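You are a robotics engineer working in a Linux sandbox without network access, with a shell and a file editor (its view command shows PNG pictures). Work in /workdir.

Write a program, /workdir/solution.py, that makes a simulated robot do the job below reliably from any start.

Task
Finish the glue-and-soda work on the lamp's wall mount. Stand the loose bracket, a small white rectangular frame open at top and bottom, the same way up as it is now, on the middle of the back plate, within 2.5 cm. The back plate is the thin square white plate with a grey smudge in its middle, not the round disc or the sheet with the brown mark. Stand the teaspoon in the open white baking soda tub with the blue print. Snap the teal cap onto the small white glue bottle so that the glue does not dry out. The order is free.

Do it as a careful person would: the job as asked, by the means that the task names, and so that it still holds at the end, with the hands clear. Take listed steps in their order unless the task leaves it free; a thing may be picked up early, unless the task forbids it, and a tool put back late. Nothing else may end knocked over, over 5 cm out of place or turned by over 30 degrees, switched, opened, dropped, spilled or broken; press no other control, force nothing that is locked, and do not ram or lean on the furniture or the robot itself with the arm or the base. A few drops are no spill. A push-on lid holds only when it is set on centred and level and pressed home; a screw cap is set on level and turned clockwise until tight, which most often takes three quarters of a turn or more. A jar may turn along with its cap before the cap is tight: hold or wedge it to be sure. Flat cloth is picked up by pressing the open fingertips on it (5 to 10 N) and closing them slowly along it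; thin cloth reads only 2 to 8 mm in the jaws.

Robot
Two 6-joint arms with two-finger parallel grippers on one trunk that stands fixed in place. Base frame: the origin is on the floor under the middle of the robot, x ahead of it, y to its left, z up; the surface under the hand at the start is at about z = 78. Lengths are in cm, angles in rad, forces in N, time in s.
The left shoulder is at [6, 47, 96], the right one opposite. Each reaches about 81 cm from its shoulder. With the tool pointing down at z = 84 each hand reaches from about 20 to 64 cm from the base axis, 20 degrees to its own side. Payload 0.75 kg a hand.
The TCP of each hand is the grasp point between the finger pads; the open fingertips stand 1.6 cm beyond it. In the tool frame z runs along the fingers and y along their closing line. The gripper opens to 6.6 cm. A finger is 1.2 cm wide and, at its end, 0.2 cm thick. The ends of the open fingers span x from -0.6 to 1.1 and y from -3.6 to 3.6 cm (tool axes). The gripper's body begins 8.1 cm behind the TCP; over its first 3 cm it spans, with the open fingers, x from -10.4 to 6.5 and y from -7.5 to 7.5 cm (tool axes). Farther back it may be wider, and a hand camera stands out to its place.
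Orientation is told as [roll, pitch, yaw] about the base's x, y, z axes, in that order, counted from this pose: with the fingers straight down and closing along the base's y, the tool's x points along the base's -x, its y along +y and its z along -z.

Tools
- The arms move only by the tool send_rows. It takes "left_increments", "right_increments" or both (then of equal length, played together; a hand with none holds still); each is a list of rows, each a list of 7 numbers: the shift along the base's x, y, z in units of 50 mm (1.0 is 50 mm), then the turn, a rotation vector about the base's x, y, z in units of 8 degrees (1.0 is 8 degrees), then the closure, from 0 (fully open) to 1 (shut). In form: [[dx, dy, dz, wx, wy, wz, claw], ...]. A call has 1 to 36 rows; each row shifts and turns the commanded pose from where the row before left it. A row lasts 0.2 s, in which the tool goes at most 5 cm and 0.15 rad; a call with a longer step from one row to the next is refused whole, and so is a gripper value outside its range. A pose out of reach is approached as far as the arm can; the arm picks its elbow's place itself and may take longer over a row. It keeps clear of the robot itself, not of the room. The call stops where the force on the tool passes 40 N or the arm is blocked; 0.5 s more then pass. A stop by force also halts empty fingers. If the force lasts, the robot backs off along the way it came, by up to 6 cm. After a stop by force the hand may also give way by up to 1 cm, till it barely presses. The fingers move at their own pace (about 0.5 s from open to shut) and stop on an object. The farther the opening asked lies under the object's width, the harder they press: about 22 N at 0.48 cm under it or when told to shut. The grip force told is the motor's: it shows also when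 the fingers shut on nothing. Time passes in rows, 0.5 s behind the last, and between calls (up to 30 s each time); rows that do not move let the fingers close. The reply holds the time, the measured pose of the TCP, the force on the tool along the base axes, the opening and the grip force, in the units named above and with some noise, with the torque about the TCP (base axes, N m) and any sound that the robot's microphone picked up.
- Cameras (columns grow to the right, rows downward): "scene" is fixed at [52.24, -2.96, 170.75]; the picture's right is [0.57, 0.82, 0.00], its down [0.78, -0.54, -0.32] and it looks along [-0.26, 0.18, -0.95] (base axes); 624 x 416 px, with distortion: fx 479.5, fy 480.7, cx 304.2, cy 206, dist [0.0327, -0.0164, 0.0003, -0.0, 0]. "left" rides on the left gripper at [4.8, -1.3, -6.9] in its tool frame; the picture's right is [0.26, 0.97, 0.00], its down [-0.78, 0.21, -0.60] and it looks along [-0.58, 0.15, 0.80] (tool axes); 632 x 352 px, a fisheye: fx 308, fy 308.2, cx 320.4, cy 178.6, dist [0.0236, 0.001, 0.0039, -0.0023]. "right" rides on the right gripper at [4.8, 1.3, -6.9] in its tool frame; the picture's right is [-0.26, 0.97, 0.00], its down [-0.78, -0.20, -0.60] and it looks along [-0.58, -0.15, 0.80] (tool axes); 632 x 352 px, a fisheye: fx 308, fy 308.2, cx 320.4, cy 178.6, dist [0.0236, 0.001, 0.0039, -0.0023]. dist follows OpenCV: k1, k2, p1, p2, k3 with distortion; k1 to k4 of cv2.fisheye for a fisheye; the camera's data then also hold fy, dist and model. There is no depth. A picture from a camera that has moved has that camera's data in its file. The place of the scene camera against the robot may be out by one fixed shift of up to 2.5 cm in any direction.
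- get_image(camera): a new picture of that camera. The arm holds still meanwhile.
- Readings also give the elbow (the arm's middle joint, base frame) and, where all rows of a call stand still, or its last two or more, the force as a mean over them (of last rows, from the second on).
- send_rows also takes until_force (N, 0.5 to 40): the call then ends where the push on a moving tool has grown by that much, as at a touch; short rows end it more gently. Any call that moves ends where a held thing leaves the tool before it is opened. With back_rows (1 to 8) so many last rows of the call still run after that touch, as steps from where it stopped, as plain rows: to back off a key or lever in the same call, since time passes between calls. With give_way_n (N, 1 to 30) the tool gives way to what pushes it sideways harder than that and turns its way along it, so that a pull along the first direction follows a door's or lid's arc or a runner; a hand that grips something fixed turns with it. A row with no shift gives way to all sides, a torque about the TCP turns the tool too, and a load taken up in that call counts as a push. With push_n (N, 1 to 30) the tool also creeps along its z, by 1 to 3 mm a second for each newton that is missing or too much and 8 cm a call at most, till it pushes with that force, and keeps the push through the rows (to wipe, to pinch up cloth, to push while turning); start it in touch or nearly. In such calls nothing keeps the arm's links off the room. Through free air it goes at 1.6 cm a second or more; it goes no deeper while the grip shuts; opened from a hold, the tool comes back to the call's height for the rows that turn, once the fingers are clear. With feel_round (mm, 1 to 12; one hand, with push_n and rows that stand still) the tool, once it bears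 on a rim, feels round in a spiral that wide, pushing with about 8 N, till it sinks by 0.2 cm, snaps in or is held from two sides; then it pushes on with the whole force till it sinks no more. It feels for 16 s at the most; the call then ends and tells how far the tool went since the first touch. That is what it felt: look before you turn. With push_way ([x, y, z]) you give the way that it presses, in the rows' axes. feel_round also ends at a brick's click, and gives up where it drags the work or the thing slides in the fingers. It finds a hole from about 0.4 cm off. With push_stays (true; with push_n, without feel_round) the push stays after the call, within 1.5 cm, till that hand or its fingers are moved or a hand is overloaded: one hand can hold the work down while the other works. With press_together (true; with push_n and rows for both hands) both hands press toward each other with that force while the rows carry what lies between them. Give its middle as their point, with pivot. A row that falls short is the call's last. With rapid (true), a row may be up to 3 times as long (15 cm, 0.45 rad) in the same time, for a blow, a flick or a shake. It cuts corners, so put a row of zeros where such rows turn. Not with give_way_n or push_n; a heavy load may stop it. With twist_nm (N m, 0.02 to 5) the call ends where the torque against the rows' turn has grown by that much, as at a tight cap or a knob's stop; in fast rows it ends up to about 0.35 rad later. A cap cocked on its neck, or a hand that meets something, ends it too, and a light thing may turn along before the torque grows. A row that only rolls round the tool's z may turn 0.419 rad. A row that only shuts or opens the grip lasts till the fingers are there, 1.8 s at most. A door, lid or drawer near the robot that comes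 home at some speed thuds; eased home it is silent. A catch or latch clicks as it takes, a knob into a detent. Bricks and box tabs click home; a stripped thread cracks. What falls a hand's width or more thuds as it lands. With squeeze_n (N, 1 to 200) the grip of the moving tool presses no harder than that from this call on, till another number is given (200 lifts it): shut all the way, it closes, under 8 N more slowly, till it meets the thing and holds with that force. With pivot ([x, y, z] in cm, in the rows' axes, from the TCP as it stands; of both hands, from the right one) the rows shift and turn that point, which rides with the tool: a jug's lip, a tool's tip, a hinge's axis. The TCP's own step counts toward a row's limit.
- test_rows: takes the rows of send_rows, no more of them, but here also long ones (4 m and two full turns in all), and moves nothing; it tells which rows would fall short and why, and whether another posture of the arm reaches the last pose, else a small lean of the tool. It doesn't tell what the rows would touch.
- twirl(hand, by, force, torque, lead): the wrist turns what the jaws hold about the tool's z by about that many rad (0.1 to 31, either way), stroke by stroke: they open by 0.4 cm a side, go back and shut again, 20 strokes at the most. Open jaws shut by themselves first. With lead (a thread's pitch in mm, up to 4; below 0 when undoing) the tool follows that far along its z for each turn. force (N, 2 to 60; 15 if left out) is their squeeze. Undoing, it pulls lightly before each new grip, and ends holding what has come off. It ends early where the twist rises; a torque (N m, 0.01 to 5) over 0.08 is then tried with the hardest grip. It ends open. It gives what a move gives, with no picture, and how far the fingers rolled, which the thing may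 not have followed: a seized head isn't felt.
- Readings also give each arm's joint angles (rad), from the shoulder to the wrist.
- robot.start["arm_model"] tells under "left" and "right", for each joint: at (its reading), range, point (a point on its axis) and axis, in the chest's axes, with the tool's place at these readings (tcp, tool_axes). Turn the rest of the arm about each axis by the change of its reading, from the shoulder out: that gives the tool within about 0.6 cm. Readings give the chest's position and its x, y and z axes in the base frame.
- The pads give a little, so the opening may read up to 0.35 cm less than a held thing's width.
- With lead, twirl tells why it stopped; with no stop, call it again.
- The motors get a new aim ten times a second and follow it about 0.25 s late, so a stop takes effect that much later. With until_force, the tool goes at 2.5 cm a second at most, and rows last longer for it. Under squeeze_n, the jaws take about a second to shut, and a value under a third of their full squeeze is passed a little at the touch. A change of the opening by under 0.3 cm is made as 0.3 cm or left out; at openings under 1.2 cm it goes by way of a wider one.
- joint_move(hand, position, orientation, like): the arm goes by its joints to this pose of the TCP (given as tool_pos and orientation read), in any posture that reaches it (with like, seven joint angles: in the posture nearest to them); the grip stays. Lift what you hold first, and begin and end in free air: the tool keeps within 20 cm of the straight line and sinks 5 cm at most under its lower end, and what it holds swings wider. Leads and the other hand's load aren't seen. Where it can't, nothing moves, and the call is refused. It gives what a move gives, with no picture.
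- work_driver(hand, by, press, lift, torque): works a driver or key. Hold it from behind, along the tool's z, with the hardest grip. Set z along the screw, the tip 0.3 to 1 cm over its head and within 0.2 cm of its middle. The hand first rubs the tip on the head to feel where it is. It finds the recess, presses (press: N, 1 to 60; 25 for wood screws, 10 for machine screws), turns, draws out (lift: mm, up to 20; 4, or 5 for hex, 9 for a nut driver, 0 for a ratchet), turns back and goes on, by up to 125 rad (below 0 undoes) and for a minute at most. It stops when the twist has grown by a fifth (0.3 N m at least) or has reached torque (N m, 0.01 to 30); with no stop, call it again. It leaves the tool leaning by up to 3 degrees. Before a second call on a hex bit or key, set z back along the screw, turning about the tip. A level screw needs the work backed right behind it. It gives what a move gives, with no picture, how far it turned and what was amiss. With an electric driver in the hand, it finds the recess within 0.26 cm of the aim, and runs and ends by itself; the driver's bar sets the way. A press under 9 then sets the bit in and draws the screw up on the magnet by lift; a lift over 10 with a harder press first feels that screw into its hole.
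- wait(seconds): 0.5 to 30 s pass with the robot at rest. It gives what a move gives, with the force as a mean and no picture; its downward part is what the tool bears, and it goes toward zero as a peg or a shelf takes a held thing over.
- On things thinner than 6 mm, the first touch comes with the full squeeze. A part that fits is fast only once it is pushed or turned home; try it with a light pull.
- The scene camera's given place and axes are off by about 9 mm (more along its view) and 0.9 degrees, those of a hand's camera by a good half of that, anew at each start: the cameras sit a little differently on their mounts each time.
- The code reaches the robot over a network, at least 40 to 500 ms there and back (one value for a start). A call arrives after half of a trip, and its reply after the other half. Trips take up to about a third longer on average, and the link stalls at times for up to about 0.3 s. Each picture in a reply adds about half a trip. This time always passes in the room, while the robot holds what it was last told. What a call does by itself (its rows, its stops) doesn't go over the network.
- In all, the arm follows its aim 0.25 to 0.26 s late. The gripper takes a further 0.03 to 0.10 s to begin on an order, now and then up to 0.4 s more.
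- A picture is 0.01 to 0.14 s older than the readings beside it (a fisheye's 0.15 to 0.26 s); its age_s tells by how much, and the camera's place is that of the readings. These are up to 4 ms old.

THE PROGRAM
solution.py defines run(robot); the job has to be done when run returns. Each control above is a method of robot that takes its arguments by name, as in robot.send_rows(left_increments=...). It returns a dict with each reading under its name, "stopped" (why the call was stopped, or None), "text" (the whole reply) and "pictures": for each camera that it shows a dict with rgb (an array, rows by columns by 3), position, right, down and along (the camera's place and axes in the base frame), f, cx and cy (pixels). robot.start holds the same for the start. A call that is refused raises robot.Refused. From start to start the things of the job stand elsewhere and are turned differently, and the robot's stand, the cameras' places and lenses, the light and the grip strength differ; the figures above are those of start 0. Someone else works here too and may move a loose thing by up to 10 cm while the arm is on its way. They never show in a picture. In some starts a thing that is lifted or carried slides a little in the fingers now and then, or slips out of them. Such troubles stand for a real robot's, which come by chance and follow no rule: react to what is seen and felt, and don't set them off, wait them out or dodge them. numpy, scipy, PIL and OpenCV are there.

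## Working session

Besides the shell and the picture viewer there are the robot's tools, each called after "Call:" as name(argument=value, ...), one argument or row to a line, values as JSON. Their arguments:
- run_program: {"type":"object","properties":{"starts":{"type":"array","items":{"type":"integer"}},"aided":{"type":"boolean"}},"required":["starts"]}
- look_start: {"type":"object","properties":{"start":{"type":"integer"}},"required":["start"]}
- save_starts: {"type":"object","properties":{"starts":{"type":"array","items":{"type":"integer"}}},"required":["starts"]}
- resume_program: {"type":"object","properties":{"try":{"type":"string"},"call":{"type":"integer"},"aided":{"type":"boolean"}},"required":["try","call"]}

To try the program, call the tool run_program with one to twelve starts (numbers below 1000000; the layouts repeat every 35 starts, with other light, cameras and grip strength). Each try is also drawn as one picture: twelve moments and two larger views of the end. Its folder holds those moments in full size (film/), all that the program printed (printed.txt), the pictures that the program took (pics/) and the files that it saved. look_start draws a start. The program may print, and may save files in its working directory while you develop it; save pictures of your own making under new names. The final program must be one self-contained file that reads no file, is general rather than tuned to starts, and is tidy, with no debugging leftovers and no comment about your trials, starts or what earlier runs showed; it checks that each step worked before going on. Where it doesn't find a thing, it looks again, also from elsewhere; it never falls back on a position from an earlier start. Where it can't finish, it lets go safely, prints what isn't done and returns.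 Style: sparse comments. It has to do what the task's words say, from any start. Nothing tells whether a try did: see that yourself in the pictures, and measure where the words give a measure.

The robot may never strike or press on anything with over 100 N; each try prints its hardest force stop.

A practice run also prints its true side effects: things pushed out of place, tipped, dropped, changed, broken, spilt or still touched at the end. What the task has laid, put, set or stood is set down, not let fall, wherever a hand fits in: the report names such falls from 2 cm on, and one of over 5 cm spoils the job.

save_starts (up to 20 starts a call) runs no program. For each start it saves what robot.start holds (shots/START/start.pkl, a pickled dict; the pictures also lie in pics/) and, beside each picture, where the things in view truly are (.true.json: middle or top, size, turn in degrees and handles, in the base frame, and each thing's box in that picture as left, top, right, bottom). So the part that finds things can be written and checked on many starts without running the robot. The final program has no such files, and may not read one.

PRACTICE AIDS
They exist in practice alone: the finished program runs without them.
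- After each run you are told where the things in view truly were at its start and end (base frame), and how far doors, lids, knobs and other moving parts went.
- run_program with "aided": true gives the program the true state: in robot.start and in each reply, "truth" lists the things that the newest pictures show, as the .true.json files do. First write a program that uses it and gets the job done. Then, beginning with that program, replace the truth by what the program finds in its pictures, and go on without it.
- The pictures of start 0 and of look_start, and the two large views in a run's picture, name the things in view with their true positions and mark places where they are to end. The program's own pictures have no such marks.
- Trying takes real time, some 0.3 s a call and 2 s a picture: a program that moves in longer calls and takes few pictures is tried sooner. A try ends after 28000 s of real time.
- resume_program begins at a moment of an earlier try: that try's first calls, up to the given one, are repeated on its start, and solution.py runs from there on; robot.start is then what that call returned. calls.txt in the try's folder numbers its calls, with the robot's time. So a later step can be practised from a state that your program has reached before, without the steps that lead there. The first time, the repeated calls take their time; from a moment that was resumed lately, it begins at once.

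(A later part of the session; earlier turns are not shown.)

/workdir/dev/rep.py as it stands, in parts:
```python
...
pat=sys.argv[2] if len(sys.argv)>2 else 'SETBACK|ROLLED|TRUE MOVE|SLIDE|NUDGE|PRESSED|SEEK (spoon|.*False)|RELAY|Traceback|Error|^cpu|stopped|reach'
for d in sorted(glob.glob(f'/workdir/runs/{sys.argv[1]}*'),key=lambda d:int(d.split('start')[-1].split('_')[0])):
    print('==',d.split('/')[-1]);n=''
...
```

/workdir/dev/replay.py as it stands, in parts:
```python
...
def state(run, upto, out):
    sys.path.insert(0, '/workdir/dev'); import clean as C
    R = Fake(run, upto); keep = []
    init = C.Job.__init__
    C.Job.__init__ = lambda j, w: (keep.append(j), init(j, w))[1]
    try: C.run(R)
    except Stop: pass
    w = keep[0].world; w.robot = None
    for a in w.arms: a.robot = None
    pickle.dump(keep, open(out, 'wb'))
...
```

Call:
run_program(
  starts=[351,354,355,356,358,359,361,363,364,366,367,369],
)

```text
start 351: the program ran to its end; ended at 299 s after 176 calls; force stops 0; side effects: none; picture: runs/032_start351/film.png
truly, at the start (base frame, cm): bracket box middle [27.4, 14.0, 80.0], turned -90.0 degrees; back plate middle [42.0, 17.4, 78.1], turned 111.0 degrees; teaspoon middle [51.9, -24.3, 78.7], turned -50.0 degrees; soda tub middle [47.2, -6.6, 81.5], turned -21.0 degrees; instant glue bottle middle [34.2, -24.5, 82.3], turned -85.0 degrees; glue cap middle [33.0, 0.0, 79.4], turned -90.0 degrees; paper sheet middle [60.5, -50.0, 78.0], its own corners [[49.7, -35.3, 78.0], [50.3, -65.0, 78.0], [71.3, -64.7, 78.0], [70.7, -35.0, 78.0]], 100% lying open; eraser middle [74.0, -26.0, 78.6], turned -20.0 degrees; pipe lamp body middle [60.8, 16.0, 83.6], turned -114.0 degrees; small powder cup middle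 [62.3, 2.8, 79.6], turned -90.0 degrees
truly, at the end (base frame, cm): bracket box middle [42.1, 17.3, 80.2], turned -100.0 degrees; back plate middle [42.0, 17.4, 78.1], turned 111.0 degrees; teaspoon middle [47.9, -3.8, 83.8], turned -102.0 degrees; soda tub middle [47.2, -6.6, 81.5], turned -21.0 degrees; instant glue bottle middle [34.2, -24.3, 82.3], turned -85.0 degrees; glue cap middle [34.2, -24.3, 86.0], turned -95.0 degrees; marked pipe middle [57.0, 43.0, 84.8], turned -90.0 degrees; top disc middle [55.0, 60.0, 78.1], turned -90.0 degrees; pipe cradle middle [57.0, 43.0, 79.8], turned -90.0 degrees; paper sheet middle [60.5, -50.0, 78.0], its own corners [[49.7, -35.3, 78.0], [50.3, -65.0, 78.0], [71.3, -64.7, 78.0], [70.7, -35.0, 78.0]], 100% lying open; pencil middle [58.7, -68.5, 78.4], turned 4.0 degrees; drawing compass middle [58.2, -73.5, 78.6], turned 0.0 degrees
truly, parts that move: kitchen scale tare button slides from 0 (shut) to 2 (open) mm: -0 at the start, -0 to -0 on the way, -0 at the end
stand the bracket on the back plate: the bracket is not where it was expected
done: stand the bracket on the back plate
done: snap the cap onto the glue bottle
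done: stand the teaspoon in the soda tub

start 354: the program ran to its end; ended at 267 s after 164 calls; force stops 0; side effects: none; picture: runs/032_start354/film.png
truly, at the start (base frame, cm): bracket box middle [31.3, 10.2, 80.0], turned -90.0 degrees; back plate middle [43.8, 23.7, 78.1], turned -26.0 degrees; teaspoon middle [45.7, -20.8, 78.7], turned -50.0 degrees; soda tub middle [44.9, 9.6, 81.5], turned 95.0 degrees; instant glue bottle middle [34.2, 1.1, 82.3], turned 20.0 degrees; glue cap middle [33.0, 5.0, 79.4], turned -90.0 degrees; pipe lamp body middle [60.8, 21.0, 83.6], turned -114.0 degrees; small powder cup middle [62.3, 7.8, 79.6], turned -90.0 degrees
truly, at the end (base frame, cm): bracket box middle [43.7, 23.7, 80.2], turned -101.0 degrees; back plate middle [43.8, 23.7, 78.1], turned -26.0 degrees; teaspoon middle [45.4, 12.0, 83.6], turned -101.0 degrees; soda tub middle [44.9, 9.6, 81.5], turned 95.0 degrees; instant glue bottle middle [34.3, 0.9, 82.3], turned 20.0 degrees; marked pipe middle [57.0, 48.0, 84.8], turned -90.0 degrees; pipe cradle middle [57.0, 48.0, 79.8], turned -90.0 degrees; pencil middle [58.7, -63.5, 78.4], turned 4.0 degrees; drawing compass middle [58.2, -68.5, 78.6], turned 0.0 degrees; paper sheet middle [60.5, -45.0, 78.0], its own corners [[49.7, -30.3, 78.0], [50.3, -60.0, 78.0], [71.3, -59.7, 78.0], [70.7, -30.0, 78.0]], 100% lying open
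truly, parts that move: compass leg turns from 0 (shut) to 75 (open) degrees: 12 at the start, 12 to 12 on the way, 12 at the end; kitchen scale tare button slides from 0 (shut) to 2 (open) mm: -0 at the start, -0 to -0 on the way, -0 at the end
done: stand the bracket on the back plate
done: snap the cap onto the glue bottle
done: stand the teaspoon in the soda tub

start 355: the program ran to its end; ended at 284 s after 164 calls; force stops 0; side effects: none; picture: runs/032_start355/film.png
truly, at the start (base frame, cm): bracket box middle [31.5, 18.8, 80.0], turned -90.0 degrees; back plate middle [38.2, 7.6, 78.1], turned -59.0 degrees; teaspoon middle [32.8, -26.1, 78.7], turned 88.0 degrees; soda tub middle [61.6, -13.3, 81.5], turned 125.0 degrees; instant glue bottle middle [38.0, -15.0, 82.3], turned 28.0 degrees; glue cap middle [33.0, -5.0, 79.4], turned -90.0 degrees; pipe lamp body middle [60.8, 11.0, 83.6], turned -114.0 degrees; small powder cup middle [62.3, -2.2, 79.6], turned -90.0 degrees
truly, at the end (base frame, cm): bracket box middle [38.3, 7.7, 80.2], turned -134.0 degrees; back plate middle [38.2, 7.6, 78.1], turned -59.0 degrees; teaspoon middle [64.6, -12.4, 83.9], turned -163.0 degrees; soda tub middle [61.7, -13.3, 81.5], turned 125.0 degrees; instant glue bottle middle [38.0, -15.0, 82.3], turned 28.0 degrees; marked pipe middle [57.0, 38.0, 84.8], turned -90.0 degrees; pipe cradle middle [57.0, 38.0, 79.8], turned -90.0 degrees; paper sheet middle [60.5, -55.0, 78.0], its own corners [[49.7, -40.3, 78.0], [50.2, -70.0, 78.0], [71.2, -69.7, 78.0], [70.7, -40.0, 78.0]], 100% lying open; glue cap middle [38.0, -15.0, 86.0], turned -123.0 degrees; pencil middle [58.6, -73.5, 78.4], turned 4.0 degrees
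truly, parts that move: kitchen scale tare button slides from 0 (shut) to 2 (open) mm: -0 at the start, -0 to -0 on the way, -0 at the end; test lamp switch turns from -12 (shut) to 12 (open) degrees: -12 at the start, -12 to -12 on the way, -12 at the end
done: stand the bracket on the back plate
done: snap the cap onto the glue bottle
done: stand the teaspoon in the soda tub

start 356: the program ran to its end; ended at 358 s after 189 calls; force stops 0; side effects: none; picture: runs/032_start356/film.png
truly, at the start (base frame, cm): bracket box middle [26.6, 20.6, 80.0], turned -90.0 degrees; back plate middle [45.5, 21.8, 78.1], turned 125.0 degrees; teaspoon middle [44.2, -25.8, 78.7], turned -70.0 degrees; soda tub middle [41.2, 7.1, 81.5], turned 19.0 degrees; instant glue bottle middle [41.6, -2.5, 82.3], turned 128.0 degrees; glue cap middle [33.0, 10.0, 79.4], turned -90.0 degrees; pipe lamp body middle [60.8, 26.0, 83.6], turned -114.0 degrees; small powder cup middle [62.3, 12.8, 79.6], turned -90.0 degrees
truly, at the end (base frame, cm): bracket box middle [45.6, 21.8, 80.2], turned -84.0 degrees; back plate middle [45.5, 21.8, 78.1], turned 125.0 degrees; teaspoon middle [43.5, 9.2, 84.0], turned -138.0 degrees; soda tub middle [41.2, 7.1, 81.5], turned 19.0 degrees; instant glue bottle middle [41.7, -2.7, 82.3], turned 128.0 degrees; marked pipe middle [57.0, 53.0, 84.8], turned -90.0 degrees; pipe cradle middle [57.0, 53.0, 79.8], turned -90.0 degrees; drawing compass middle [58.2, -63.5, 78.6], turned 0.0 degrees; pencil middle [58.7, -58.5, 78.4], turned 4.0 degrees; compass leg middle [59.6, -65.9, 78.6], turned to 12.0 degrees (shut 0.0, open 75.0); paper sheet middle [60.5, -40.0, 78.0], its own corners [[49.7, -25.3, 78.0], [50.3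, -55.0, 78.0], [71.3, -54.7, 78.0], [70.7, -25.0, 78.0]], 100% lying open
truly, parts that move: compass leg turns from 0 (shut) to 75 (open) degrees: 12 at the start, 12 to 12 on the way, 12 at the end; kitchen scale tare button slides from 0 (shut) to 2 (open) mm: -0 at the start, -0 to -0 on the way, -0 at the end
stand the bracket on the back plate: the bracket is not where it was expected
done: stand the bracket on the back plate
done: snap the cap onto the glue bottle
done: stand the teaspoon in the soda tub

start 358: the program ran to its end; ended at 266 s after 165 calls; force stops 0; side effects: none; picture: runs/032_start358/film.png
truly, at the start (base frame, cm): bracket box middle [27.4, 10.4, 80.0], turned -90.0 degrees; back plate middle [34.2, 23.8, 78.1], turned 157.0 degrees; teaspoon middle [31.9, -18.0, 78.7], turned 65.0 degrees; soda tub middle [57.7, -1.2, 81.5], turned -177.0 degrees; instant glue bottle middle [36.9, -7.0, 82.3], turned 88.0 degrees; glue cap middle [33.0, 5.0, 79.4], turned -90.0 degrees; small powder cup middle [62.3, 7.8, 79.6], turned -90.0 degrees; pipe lamp body middle [60.8, 21.0, 83.6], turned -114.0 degrees
truly, at the end (base frame, cm): bracket box middle [34.2, 23.9, 80.2], turned -98.0 degrees; back plate middle [34.2, 23.8, 78.1], turned 158.0 degrees; teaspoon middle [60.3, -0.1, 83.8], turned -163.0 degrees; soda tub middle [57.8, -1.2, 81.5], turned -177.0 degrees; instant glue bottle middle [37.0, -7.0, 82.3], turned 87.0 degrees; marked pipe middle [57.0, 48.0, 84.8], turned -90.0 degrees; pipe cradle middle [57.0, 48.0, 79.8], turned -90.0 degrees; pencil middle [58.7, -63.5, 78.4], turned 4.0 degrees; drawing compass middle [58.2, -68.5, 78.6], turned 0.0 degrees; paper sheet middle [60.5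, -45.0, 78.0], its own corners [[49.7, -30.3, 78.0], [50.3, -60.0, 78.0], [71.3, -59.7, 78.0], [70.7, -30.0, 78.0]], 100% lying open; compass leg middle [59.6, -70.9, 78.6], turned to 12.0 degrees (shut 0.0, open 75.0)
truly, parts that move: compass leg turns from 0 (shut) to 75 (open) degrees: 12 at the start, 12 to 12 on the way, 12 at the end; test lamp switch turns from -12 (shut) to 12 (open) degrees: -12 at the start, -12 to -12 on the way, -12 at the end
done: stand the bracket on the back plate
done: snap the cap onto the glue bottle
done: stand the teaspoon in the soda tub

start 359: the program ran to its end; ended at 297 s after 161 calls; force stops 0; side effects: none; picture: runs/032_start359/film.png
truly, at the start (base frame, cm): bracket box middle [32.8, 13.5, 80.0], turned -90.0 degrees; back plate middle [45.3, 28.7, 78.1], turned 120.0 degrees; teaspoon middle [36.0, -26.1, 78.7], turned 143.0 degrees; soda tub middle [53.9, -12.4, 81.5], turned 144.0 degrees; instant glue bottle middle [26.1, 4.9, 82.3], turned 11.0 degrees; glue cap middle [33.0, 5.0, 79.4], turned -90.0 degrees; pipe lamp body middle [60.8, 21.0, 83.6], turned -114.0 degrees; marked pipe middle [57.0, 48.0, 84.8], turned -90.0 degrees; small powder cup middle [62.3, 7.8, 79.6], turned -90.0 degrees; pipe cradle middle [57.0, 48.0, 79.8], turned -90.0 degrees
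truly, at the end (base frame, cm): bracket box middle [45.2, 28.7, 80.2], turned -90.0 degrees; back plate middle [45.3, 28.7, 78.1], turned 120.0 degrees; teaspoon middle [56.6, -13.2, 83.8], turned 158.0 degrees; soda tub middle [53.9, -12.4, 81.5], turned 144.0 degrees; instant glue bottle middle [26.1, 4.8, 82.3], turned 11.0 degrees; marked pipe middle [57.0, 48.0, 84.8], turned -90.0 degrees; pipe cradle middle [57.0, 48.0, 79.8], turned -90.0 degrees; top disc middle [55.0, 65.0, 78.1], turned -90.0 degrees; pencil middle [58.7, -63.5, 78.4], turned 4.0 degrees; drawing compass middle [58.2, -68.5, 78.6], turned 0.0 degrees; paper sheet middle [60.5, -45.0, 78.0], its own corners [[49.7, -30.3, 78.0], [50.3, -60.0, 78.0], [71.3, -59.7, 78.0], [70.7, -30.0, 78.0]], 100% lying open; compass leg middle [59.6, -70.9, 78.6], turned to 12.0 degrees (shut 0.0, open 75.0)
truly, parts that move: compass leg turns from 0 (shut) to 75 (open) degrees: 12 at the start, 12 to 12 on the way, 12 at the end; test lamp switch turns from -12 (shut) to 12 (open) degrees: -12 at the start, -12 to -12 on the way, -12 at the end; kitchen scale tare button slides from 0 (shut) to 2 (open) mm: -0 at the start, -0 to -0 on the way, -0 at the end
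done: stand the bracket on the back plate
done: snap the cap onto the glue bottle
done: stand the teaspoon in the soda tub

start 361: the program ran to its end; ended at 344 s after 181 calls; force stops 0; side effects: none; picture: runs/032_start361/film.png
truly, at the start (base frame, cm): bracket box middle [39.2, 4.6, 80.0], turned -90.0 degrees; back plate middle [44.6, 32.1, 78.1], turned -163.0 degrees; teaspoon middle [38.0, -27.4, 78.7], turned -162.0 degrees; soda tub middle [48.3, -3.9, 81.5], turned 170.0 degrees; instant glue bottle middle [38.3, -5.6, 82.3], turned 75.0 degrees; glue cap middle [33.0, 5.0, 79.4], turned -90.0 degrees; pipe lamp body middle [60.8, 21.0, 83.6], turned -114.0 degrees; small powder cup middle [62.3, 7.8, 79.6], turned -90.0 degrees
truly, at the end (base frame, cm): bracket box middle [44.7, 32.0, 80.2], turned -118.0 degrees; back plate middle [44.6, 32.1, 78.1], turned -163.0 degrees; teaspoon middle [47.8, -1.1, 83.7], turned -79.0 degrees; soda tub middle [48.3, -3.8, 81.5], turned 170.0 degrees; instant glue bottle middle [38.2, -5.5, 82.3], turned 75.0 degrees; marked pipe middle [57.0, 48.0, 84.8], turned -90.0 degrees; pipe cradle middle [57.0, 48.0, 79.8], turned -90.0 degrees; top disc middle [55.0, 65.0, 78.1], turned -90.0 degrees; pencil middle [58.7, -63.5, 78.4], turned 4.0 degrees; drawing compass middle [58.2, -68.5, 78.6], turned 0.0 degrees; paper sheet middle [60.5, -45.0, 78.0], its own corners [[49.7, -30.3, 78.0], [50.3, -60.0, 78.0], [71.3, -59.7, 78.0], [70.7, -30.0, 78.0]], 100% lying open; compass leg middle [59.6, -70.9, 78.6], turned to 12.0 degrees (shut 0.0, open 75.0)
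truly, parts that move: compass leg turns from 0 (shut) to 75 (open) degrees: 12 at the start, 12 to 12 on the way, 12 at the end
stand the teaspoon in the soda tub: the spoon is not where it was expected
done: stand the bracket on the back plate
done: snap the cap onto the glue bottle
done: stand the teaspoon in the soda tub

start 363: the program ran to its end; ended at 381 s after 189 calls; force stops 0; side effects: none; picture: runs/032_start363/film.png
truly, at the start (base frame, cm): bracket box middle [26.9, 13.2, 80.0], turned -90.0 degrees; back plate middle [36.3, 35.2, 78.1], turned 164.0 degrees; teaspoon middle [36.6, -10.7, 78.7], turned -151.0 degrees; soda tub middle [54.9, 1.3, 81.5], turned -32.0 degrees; instant glue bottle middle [36.0, 5.4, 82.3], turned 108.0 degrees; glue cap middle [33.0, 10.0, 79.4], turned -90.0 degrees; pipe lamp body middle [60.8, 26.0, 83.6], turned -114.0 degrees; small powder cup middle [62.3, 12.8, 79.6], turned -90.0 degrees; marked pipe middle [57.0, 53.0, 84.8], turned -90.0 degrees; pipe cradle middle [57.0, 53.0, 79.8], turned -90.0 degrees
truly, at the end (base frame, cm): bracket box middle [36.3, 35.1, 80.2], turned -90.0 degrees; back plate middle [36.3, 35.2, 78.1], turned 164.0 degrees; teaspoon middle [57.2, 1.7, 83.6], turned -165.0 degrees; soda tub middle [54.9, 1.3, 81.5], turned -32.0 degrees; instant glue bottle middle [35.9, 5.5, 82.3], turned 108.0 degrees; marked pipe middle [57.0, 53.0, 84.8], turned -90.0 degrees; pipe cradle middle [57.0, 53.0, 79.8], turned -90.0 degrees; drawing compass middle [58.1, -63.5, 78.6], turned 0.0 degrees; pencil middle [58.6, -58.5, 78.4], turned 4.0 degrees; compass leg middle [59.6, -65.9, 78.6], turned to 12.0 degrees (shut 0.0, open 75.0); paper sheet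 middle [60.5, -40.0, 78.0], its own corners [[49.7, -25.3, 78.0], [50.2, -55.0, 78.0], [71.2, -54.7, 78.0], [70.7, -25.0, 78.0]], 100% lying open
truly, parts that move: compass leg turns from 0 (shut) to 75 (open) degrees: 12 at the start, 12 to 12 on the way, 12 at the end
stand the teaspoon in the soda tub: the spoon is not where it was expected
done: stand the bracket on the back plate
done: snap the cap onto the glue bottle
done: stand the teaspoon in the soda tub

start 364: the program ran to its end; ended at 319 s after 190 calls; force stops 0; side effects: none; picture: runs/032_start364/film.png
truly, at the start (base frame, cm): bracket box middle [31.5, 30.6, 80.0], turned -90.0 degrees; back plate middle [43.1, 38.5, 78.1], turned -25.0 degrees; teaspoon middle [49.0, -17.5, 78.7], turned -65.0 degrees; soda tub middle [60.4, 3.6, 81.5], turned 98.0 degrees; instant glue bottle middle [35.6, 0.6, 82.3], turned -128.0 degrees; glue cap middle [33.0, 10.0, 79.4], turned -90.0 degrees; pipe lamp body middle [60.8, 26.0, 83.6], turned -114.0 degrees; marked pipe middle [57.0, 53.0, 84.8], turned -90.0 degrees; pipe cradle middle [57.0, 53.0, 79.8], turned -90.0 degrees; small powder cup middle [62.3, 12.8, 79.6], turned -90.0 degrees
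truly, at the end (base frame, cm): bracket box middle [43.3, 38.5, 80.2], turned -99.0 degrees; back plate middle [43.1, 38.5, 78.1], turned -25.0 degrees; teaspoon middle [58.5, 5.4, 83.7], turned -39.0 degrees; soda tub middle [60.4, 3.6, 81.5], turned 98.0 degrees; instant glue bottle middle [35.5, 0.7, 82.3], turned -128.0 degrees; marked pipe middle [57.0, 53.0, 84.8], turned -90.0 degrees; pipe cradle middle [57.0, 53.0, 79.8], turned -90.0 degrees; drawing compass middle [58.1, -63.5, 78.6], turned 0.0 degrees; pencil middle [58.6, -58.5, 78.4], turned 4.0 degrees; top disc middle [55.0, 70.0, 78.1], turned -90.0 degrees; compass leg middle [59.6, -65.9, 78.6], turned to 12.0 degrees (shut 0.0, open 75.0); paper sheet middle [60.5, -40.0, 78.0], its own corners [[49.7, -25.3, 78.0], [50.2, -55.0, 78.0], [71.2, -54.7, 78.0], [70.7, -25.0, 78.0]], 100% lying open
truly, parts that move: compass leg turns from 0 (shut) to 75 (open) degrees: 12 at the start, 12 to 12 on the way, 12 at the end; kitchen scale tare button slides from 0 (shut) to 2 (open) mm: -0 at the start, -0 to -0 on the way, -0 at the end; test lamp switch turns from -12 (shut) to 12 (open) degrees: -12 at the start, -12 to -12 on the way, -12 at the end
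stand the teaspoon in the soda tub: the spoon has not ended as it should
stand the teaspoon in the soda tub: the spoon is not where it was expected
done: stand the bracket on the back plate
done: snap the cap onto the glue bottle
done: stand the teaspoon in the soda tub

start 366: the program ran to its end; ended at 325 s after 187 calls; force stops 0; side effects: none; picture: runs/032_start366/film.png
truly, at the start (base frame, cm): bracket box middle [40.5, 6.1, 80.0], turned -90.0 degrees; back plate middle [46.9, 21.5, 78.1], turned -176.0 degrees; teaspoon middle [30.8, -29.3, 78.7], turned 121.0 degrees; soda tub middle [43.0, -9.9, 81.5], turned 118.0 degrees; instant glue bottle middle [26.5, 1.2, 82.3], turned -81.0 degrees; glue cap middle [33.0, 5.0, 79.4], turned -90.0 degrees; pipe lamp body middle [60.8, 21.0, 83.6], turned -114.0 degrees
truly, at the end (base frame, cm): bracket box middle [46.9, 21.6, 80.2], turned -116.0 degrees; back plate middle [46.9, 21.5, 78.1], turned -176.0 degrees; teaspoon middle [45.9, -10.0, 83.8], turned 178.0 degrees; soda tub middle [43.1, -9.9, 81.5], turned 118.0 degrees; instant glue bottle middle [26.5, 1.1, 82.3], turned -81.0 degrees; marked pipe middle [57.0, 48.0, 84.8], turned -90.0 degrees; pipe cradle middle [57.0, 48.0, 79.8], turned -90.0 degrees; pencil middle [58.7, -63.5, 78.4], turned 4.0 degrees; drawing compass middle [58.2, -68.5, 78.6], turned 0.0 degrees; paper sheet middle [60.5, -45.0, 78.0], its own corners [[49.7, -30.3, 78.0], [50.3, -60.0, 78.0], [71.3, -59.7, 78.0], [70.7, -30.0, 78.0]], 100% lying open
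truly, parts that move: compass leg turns from 0 (shut) to 75 (open) degrees: 12 at the start, 12 to 12 on the way, 12 at the end; test lamp switch turns from -12 (shut) to 12 (open) degrees: -12 at the start, -12 to -12 on the way, -12 at the end
stand the bracket on the back plate: the bracket is not where it was expected
done: stand the bracket on the back plate
done: snap the cap onto the glue bottle
done: stand the teaspoon in the soda tub

start 367: the program ran to its end; ended at 293 s after 183 calls; force stops 0; side effects: none; picture: runs/032_start367/film.png
truly, at the start (base frame, cm): bracket box middle [47.6, 12.1, 80.0], turned -90.0 degrees; back plate middle [40.5, 25.8, 78.1], turned 174.0 degrees; teaspoon middle [39.9, -20.2, 78.7], turned -65.0 degrees; soda tub middle [46.4, 1.3, 81.5], turned -31.0 degrees; instant glue bottle middle [25.6, -15.6, 82.3], turned 167.0 degrees; glue cap middle [33.0, 0.0, 79.4], turned -90.0 degrees; pipe lamp body middle [60.8, 16.0, 83.6], turned -114.0 degrees
truly, at the end (base frame, cm): bracket box middle [40.4, 25.9, 80.2], turned -21.0 degrees; back plate middle [40.5, 25.8, 78.1], turned 174.0 degrees; teaspoon middle [46.8, 4.3, 83.9], turned -97.0 degrees; soda tub middle [46.4, 1.4, 81.5], turned -30.0 degrees; instant glue bottle middle [25.7, -15.5, 82.3], turned 167.0 degrees; marked pipe middle [57.0, 43.0, 84.8], turned -90.0 degrees; top disc middle [55.0, 60.0, 78.1], turned -90.0 degrees; pipe cradle middle [57.0, 43.0, 79.8], turned -90.0 degrees; paper sheet middle [60.5, -50.0, 78.0], its own corners [[49.7, -35.3, 78.0], [50.3, -65.0, 78.0], [71.3, -64.7, 78.0], [70.7, -35.0, 78.0]], 100% lying open; glue cap middle [25.7, -15.5, 86.0], turned -109.0 degrees; pencil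 middle [58.7, -68.5, 78.4], turned 4.0 degrees; drawing compass middle [58.2, -73.5, 78.6], turned 0.0 degrees
snap the cap onto the glue bottle: the bottle is not where it was expected
done: stand the bracket on the back plate
done: snap the cap onto the glue bottle
done: stand the teaspoon in the soda tub

start 369: the program ran to its end; ended at 284 s after 165 calls; force stops 0; side effects: none; picture: runs/032_start369/film.png
truly, at the start (base frame, cm): bracket box middle [46.3, 8.2, 80.0], turned -90.0 degrees; back plate middle [45.5, 25.6, 78.1], turned 90.0 degrees; teaspoon middle [34.5, -19.4, 78.7], turned 37.0 degrees; soda tub middle [48.8, -7.7, 81.5], turned -112.0 degrees; instant glue bottle middle [39.0, -2.4, 82.3], turned -70.0 degrees; glue cap middle [33.0, 0.0, 79.4], turned -90.0 degrees; small powder cup middle [62.3, 2.8, 79.6], turned -90.0 degrees; pipe lamp body middle [60.8, 16.0, 83.6], turned -114.0 degrees
truly, at the end (base frame, cm): bracket box middle [45.6, 25.6, 80.2], turned -120.0 degrees; back plate middle [45.5, 25.6, 78.1], turned 90.0 degrees; teaspoon middle [48.5, -4.9, 83.8], turned -82.0 degrees; soda tub middle [48.8, -7.7, 81.5], turned -112.0 degrees; instant glue bottle middle [39.0, -2.4, 82.3], turned -70.0 degrees; marked pipe middle [57.0, 43.0, 84.8], turned -90.0 degrees; top disc middle [55.0, 60.0, 78.1], turned -90.0 degrees; pipe cradle middle [57.0, 43.0, 79.8], turned -90.0 degrees; paper sheet middle [60.5, -50.0, 78.0], its own corners [[49.7, -35.3, 78.0], [50.3, -65.0, 78.0], [71.3, -64.7, 78.0], [70.7, -35.0, 78.0]], 100% lying open; pencil middle [58.7, -68.5, 78.4], turned 4.0 degrees; drawing compass middle [58.2, -73.5, 78.6], turned 0.0 degrees
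truly, parts that move: test lamp switch turns from -12 (shut) to 12 (open) degrees: -12 at the start, -12 to -12 on the way, -12 at the end
done: stand the bracket on the back plate
done: snap the cap onto the glue bottle
done: stand the teaspoon in the soda tub
```

```bash
cd /workdir; cmp solution.py dev/final_a.py && echo same; ls runs/032_start364 runs/032_start364/film; ls runs/032_start364/pics | tail -4; sed -n '1,3p' runs/032_start364/calls.txt | cut -c1-200; grep -ci snap runs/032_start*/calls.txt | tr '\n' ' '; echo; cat runs/032_start364/pics/$(ls runs/032_start364/pics | grep json | tail -1) | head -c 600
```

```text
same
runs/032_start364:
calls.txt
film
film.png
pics
printed.txt
solution.py

runs/032_start364/film:
00_0s.png
01_23s.png
02_41s.png
03_65s.png
04_86s.png
05_107s.png
06_137s.png
07_162s.png
08_204s.png
09_249s.png
10_282s.png
11_319s.png
221_left.json
221_left.png
223_scene.json
223_scene.png
1 2.5 s send_rows
2 6.8 s send_rows
3 6.9 s get_image
runs/032_start351/calls.txt:0 runs/032_start354/calls.txt:0 runs/032_start355/calls.txt:0 runs/032_start356/calls.txt:0 runs/032_start358/calls.txt:0 runs/032_start359/calls.txt:0 runs/032_start361/calls.txt:0 runs/032_start363/calls.txt:0 runs/032_start364/calls.txt:0 runs/032_start366/calls.txt:0 runs/032_start367/calls.txt:0 runs/032_start369/calls.txt:0 
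{"position": [82.11, 24.3, 207.34], "right": [-0.3402, 0.9404, 0.0], "down": [0.8569, 0.31, -0.4119], "along": [-0.3873, -0.1401, -0.9112], "f": 558.6, "cx": 304.2, "cy": 206.0, "fy": 559.9, "dist": [0.0327, -0.0164, 0.0003, -0.0, 0], "model": "radial", "age_s": 0.029}
```

View /workdir/runs/032_start364/film.png

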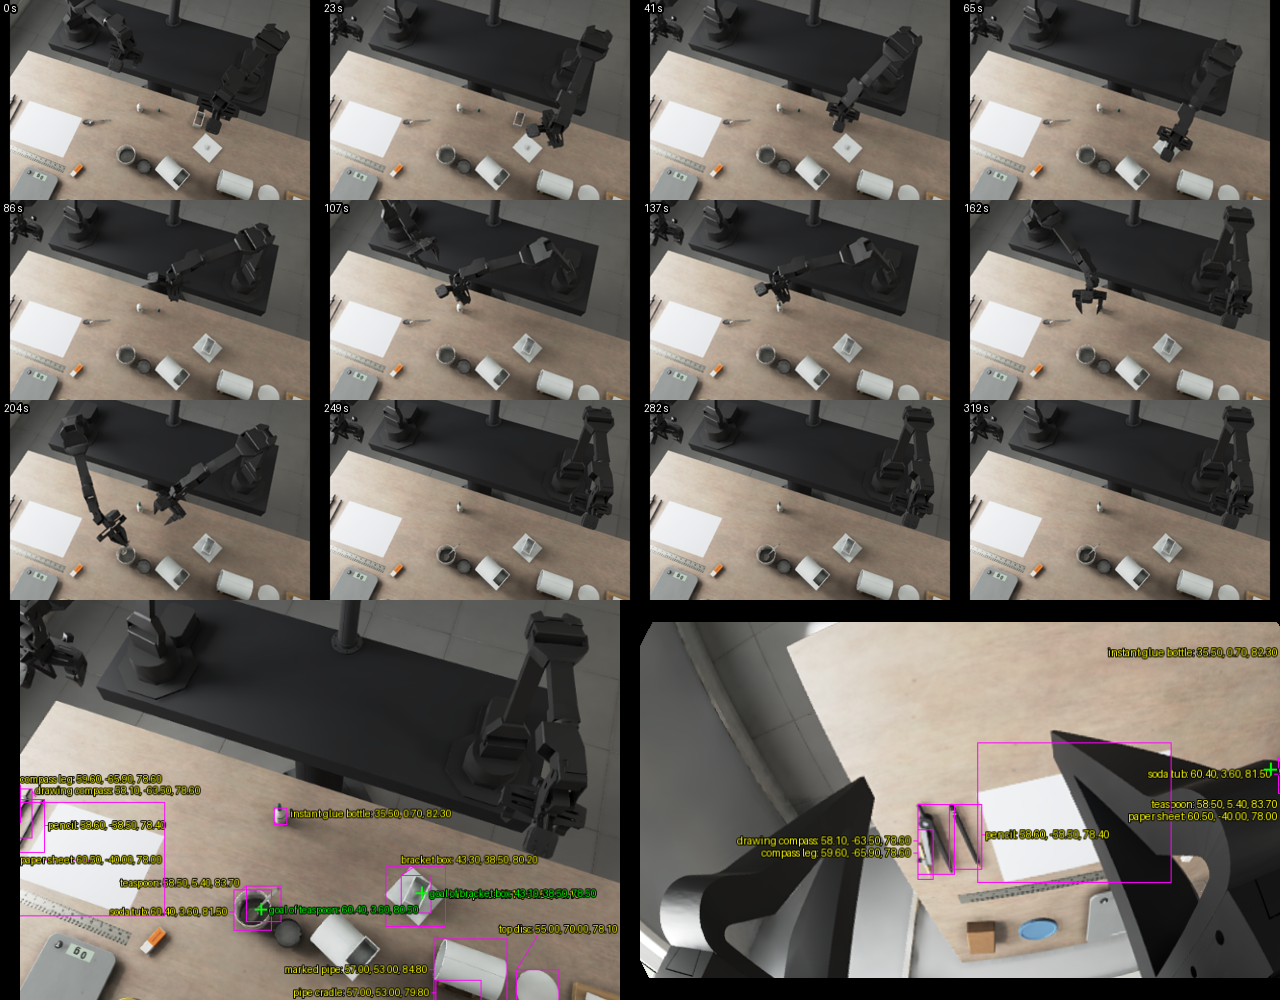

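```bash
cd /workdir; ls runs/032_start364/pics | grep png | tr '\n' ' ' | sed 's/.png//g' | cut -c 560-; echo; sed -n '135,190p' runs/032_start364/calls.txt | awk '{printf "%s:%s:%s ",$1,$2,substr($4,1,1)}'; echo
cat > dev/ends.py <<'E'
import sys,glob,json,cv2,numpy as np
sys.path.insert(0,'/workdir/dev')
from clean import *
# the last hand picture of each run, cropped round the teal cap
tiles=[]
for d in sorted(glob.glob(f'/workdir/runs/{sys.argv[1]}*')):
    f=[p for p in sorted(glob.glob(d+'/pics/*.png')) if 'scene' not in p][-1]
    im=cv2.imread(f); t=np.log(cv2.GaussianBlur(im.astype(np.float32),(0,0),1)+20); teal=t[...,1]-t[...,2]
    teal[:40]=teal[-40:]=0; teal[:,:170]=teal[:,-170:]=0
    y,x=np.unravel_index(cv2.GaussianBlur(teal,(0,0),3).argmax(),teal.shape)
    c=cv2.resize(cv2.getRectSubPix(im,(130,130),(float(x),float(y)-10)),(210,210),interpolation=2)
    cv2.putText(c,d.split('start')[-1],(4,16),0,.55,(0,255,255),2); tiles.append(c)
tiles+=[tiles[0]*0]*(-len(tiles)%6)
cv2.imwrite('/tmp/ends.png',np.vstack([np.hstack(tiles[i:i+6]) for i in range(0,len(tiles),6)]))
E
python3 dev/ends.py 032
```

```text
right 164_left 166_right 167_left 169_right 170_left 179_right 181_right 183_right 186_right 188_scene 190_right 192_right 194_right 197_right 200_left 202_left 205_scene 207_left 209_left 212_left 214_left 216_left 218_left 221_left 223_scene 

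135:207.1:g 136:209.0:s 137:209.2:g 138:209.7:g 139:211.2:s 140:211.4:g 141:212.1:g 142:213.7:s 143:213.8:g 144:214.5:g 145:216.1:s 146:218.3:s 147:220.7:s 148:224.8:s 149:227.8:s 150:230.0:s 151:230.2:g 152:231.7:s 153:231.8:g 154:237.5:s 155:237.6:g 156:242.9:s 157:243.0:g 158:248.4:s 159:248.6:g 160:253.3:s 161:253.4:g 162:255.1:s 163:255.2:g 164:260.9:s 165:261.0:g 166:264.6:s 167:264.7:g 168:271.0:s 169:275.2:s 170:275.3:g 171:276.9:s 172:277.1:g 173:281.4:s 174:281.5:g 175:288.3:s 176:288.4:g 177:292.5:s 178:292.6:g 179:296.8:s 180:296.9:g 181:302.0:s 182:302.1:g 183:305.4:s 184:305.5:g 185:310.3:s 186:310.4:g 187:313.8:s 188:313.9:g 189:318.7:s 190:318.8:g 
```

View /tmp/ends.png

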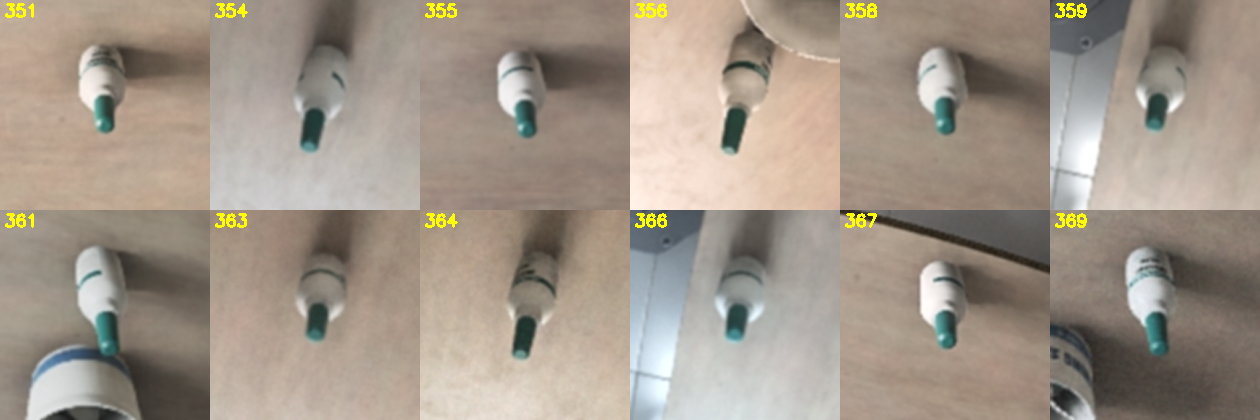

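```bash
cd /workdir; python3 - <<'E'
import cv2,numpy as np,glob
ims=[]
for n in (179,181,183,186,190,192,194,197,200,202,207,209):
    im=cv2.imread(glob.glob(f'runs/032_start364/pics/{n}_*.png')[0])[:300,110:530].copy()
    cv2.putText(im,str(n),(4,18),0,.6,(0,255,255),2); ims.append(cv2.resize(im,None,fx=.75,fy=.75,interpolation=3))
cv2.imwrite('/tmp/v.png',np.vstack([np.hstack(ims[i:i+4]) for i in (0,4,8)]))
E
```

```text
(no output)
```

View /tmp/v.png

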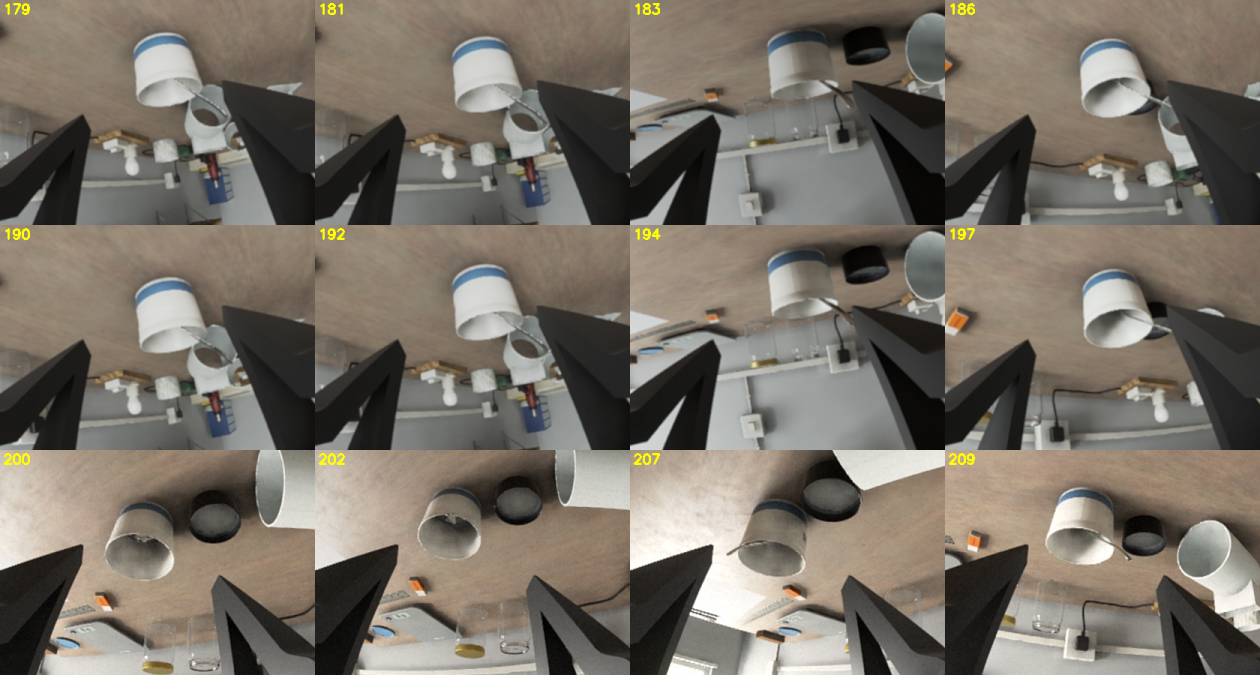

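```bash
cd /workdir; ls runs/032_start367/pics | grep png | sed 's/.png//g' | tr '\n' ' ' | cut -c1-700
```

```text
000_left 000_right 000_scene 004_scene 007_left 009_left 012_left 014_left 017_left 019_left 024_left 026_left 028_left 031_left 037_left 041_left 043_left 045_left 047_left 055_left 058_left 060_scene 062_left 065_scene 067_left 070_left 072_left 074_left 077_left 079_left 082_left 084_right 087_right 091_right 093_right 096_right 098_right 102_right 104_right 106_right 108_right 114_right 119_right 120_left 122_right 123_left 125_right 126_left 128_right 129_left 132_right 133_left 148_right 150_right 153_scene 155_right 157_right 161_right 163_right 165_right 167_right 173_right 177_right 178_left 181_right 182_left 184_right 185_left 187_right 188_left 190_right 191_left 199_right 202_ri
```

```bash
cd /workdir; python3 - <<'E'
import cv2,numpy as np,glob
ims=[]
for n in (60,62,65,67,70,72,74,77,79,82,84,87):
    f=glob.glob(f'runs/032_start367/pics/{n:03d}_*.png')[0]
    im=cv2.resize(cv2.imread(f),(316,176),interpolation=3)
    cv2.putText(im,f.split('/')[-1][:-4],(4,16),0,.5,(0,255,255),1); ims.append(im)
cv2.imwrite('/tmp/v.png',np.vstack([np.hstack(ims[i:i+4]) for i in (0,4,8)]))
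E
```

```text
(no output)
```

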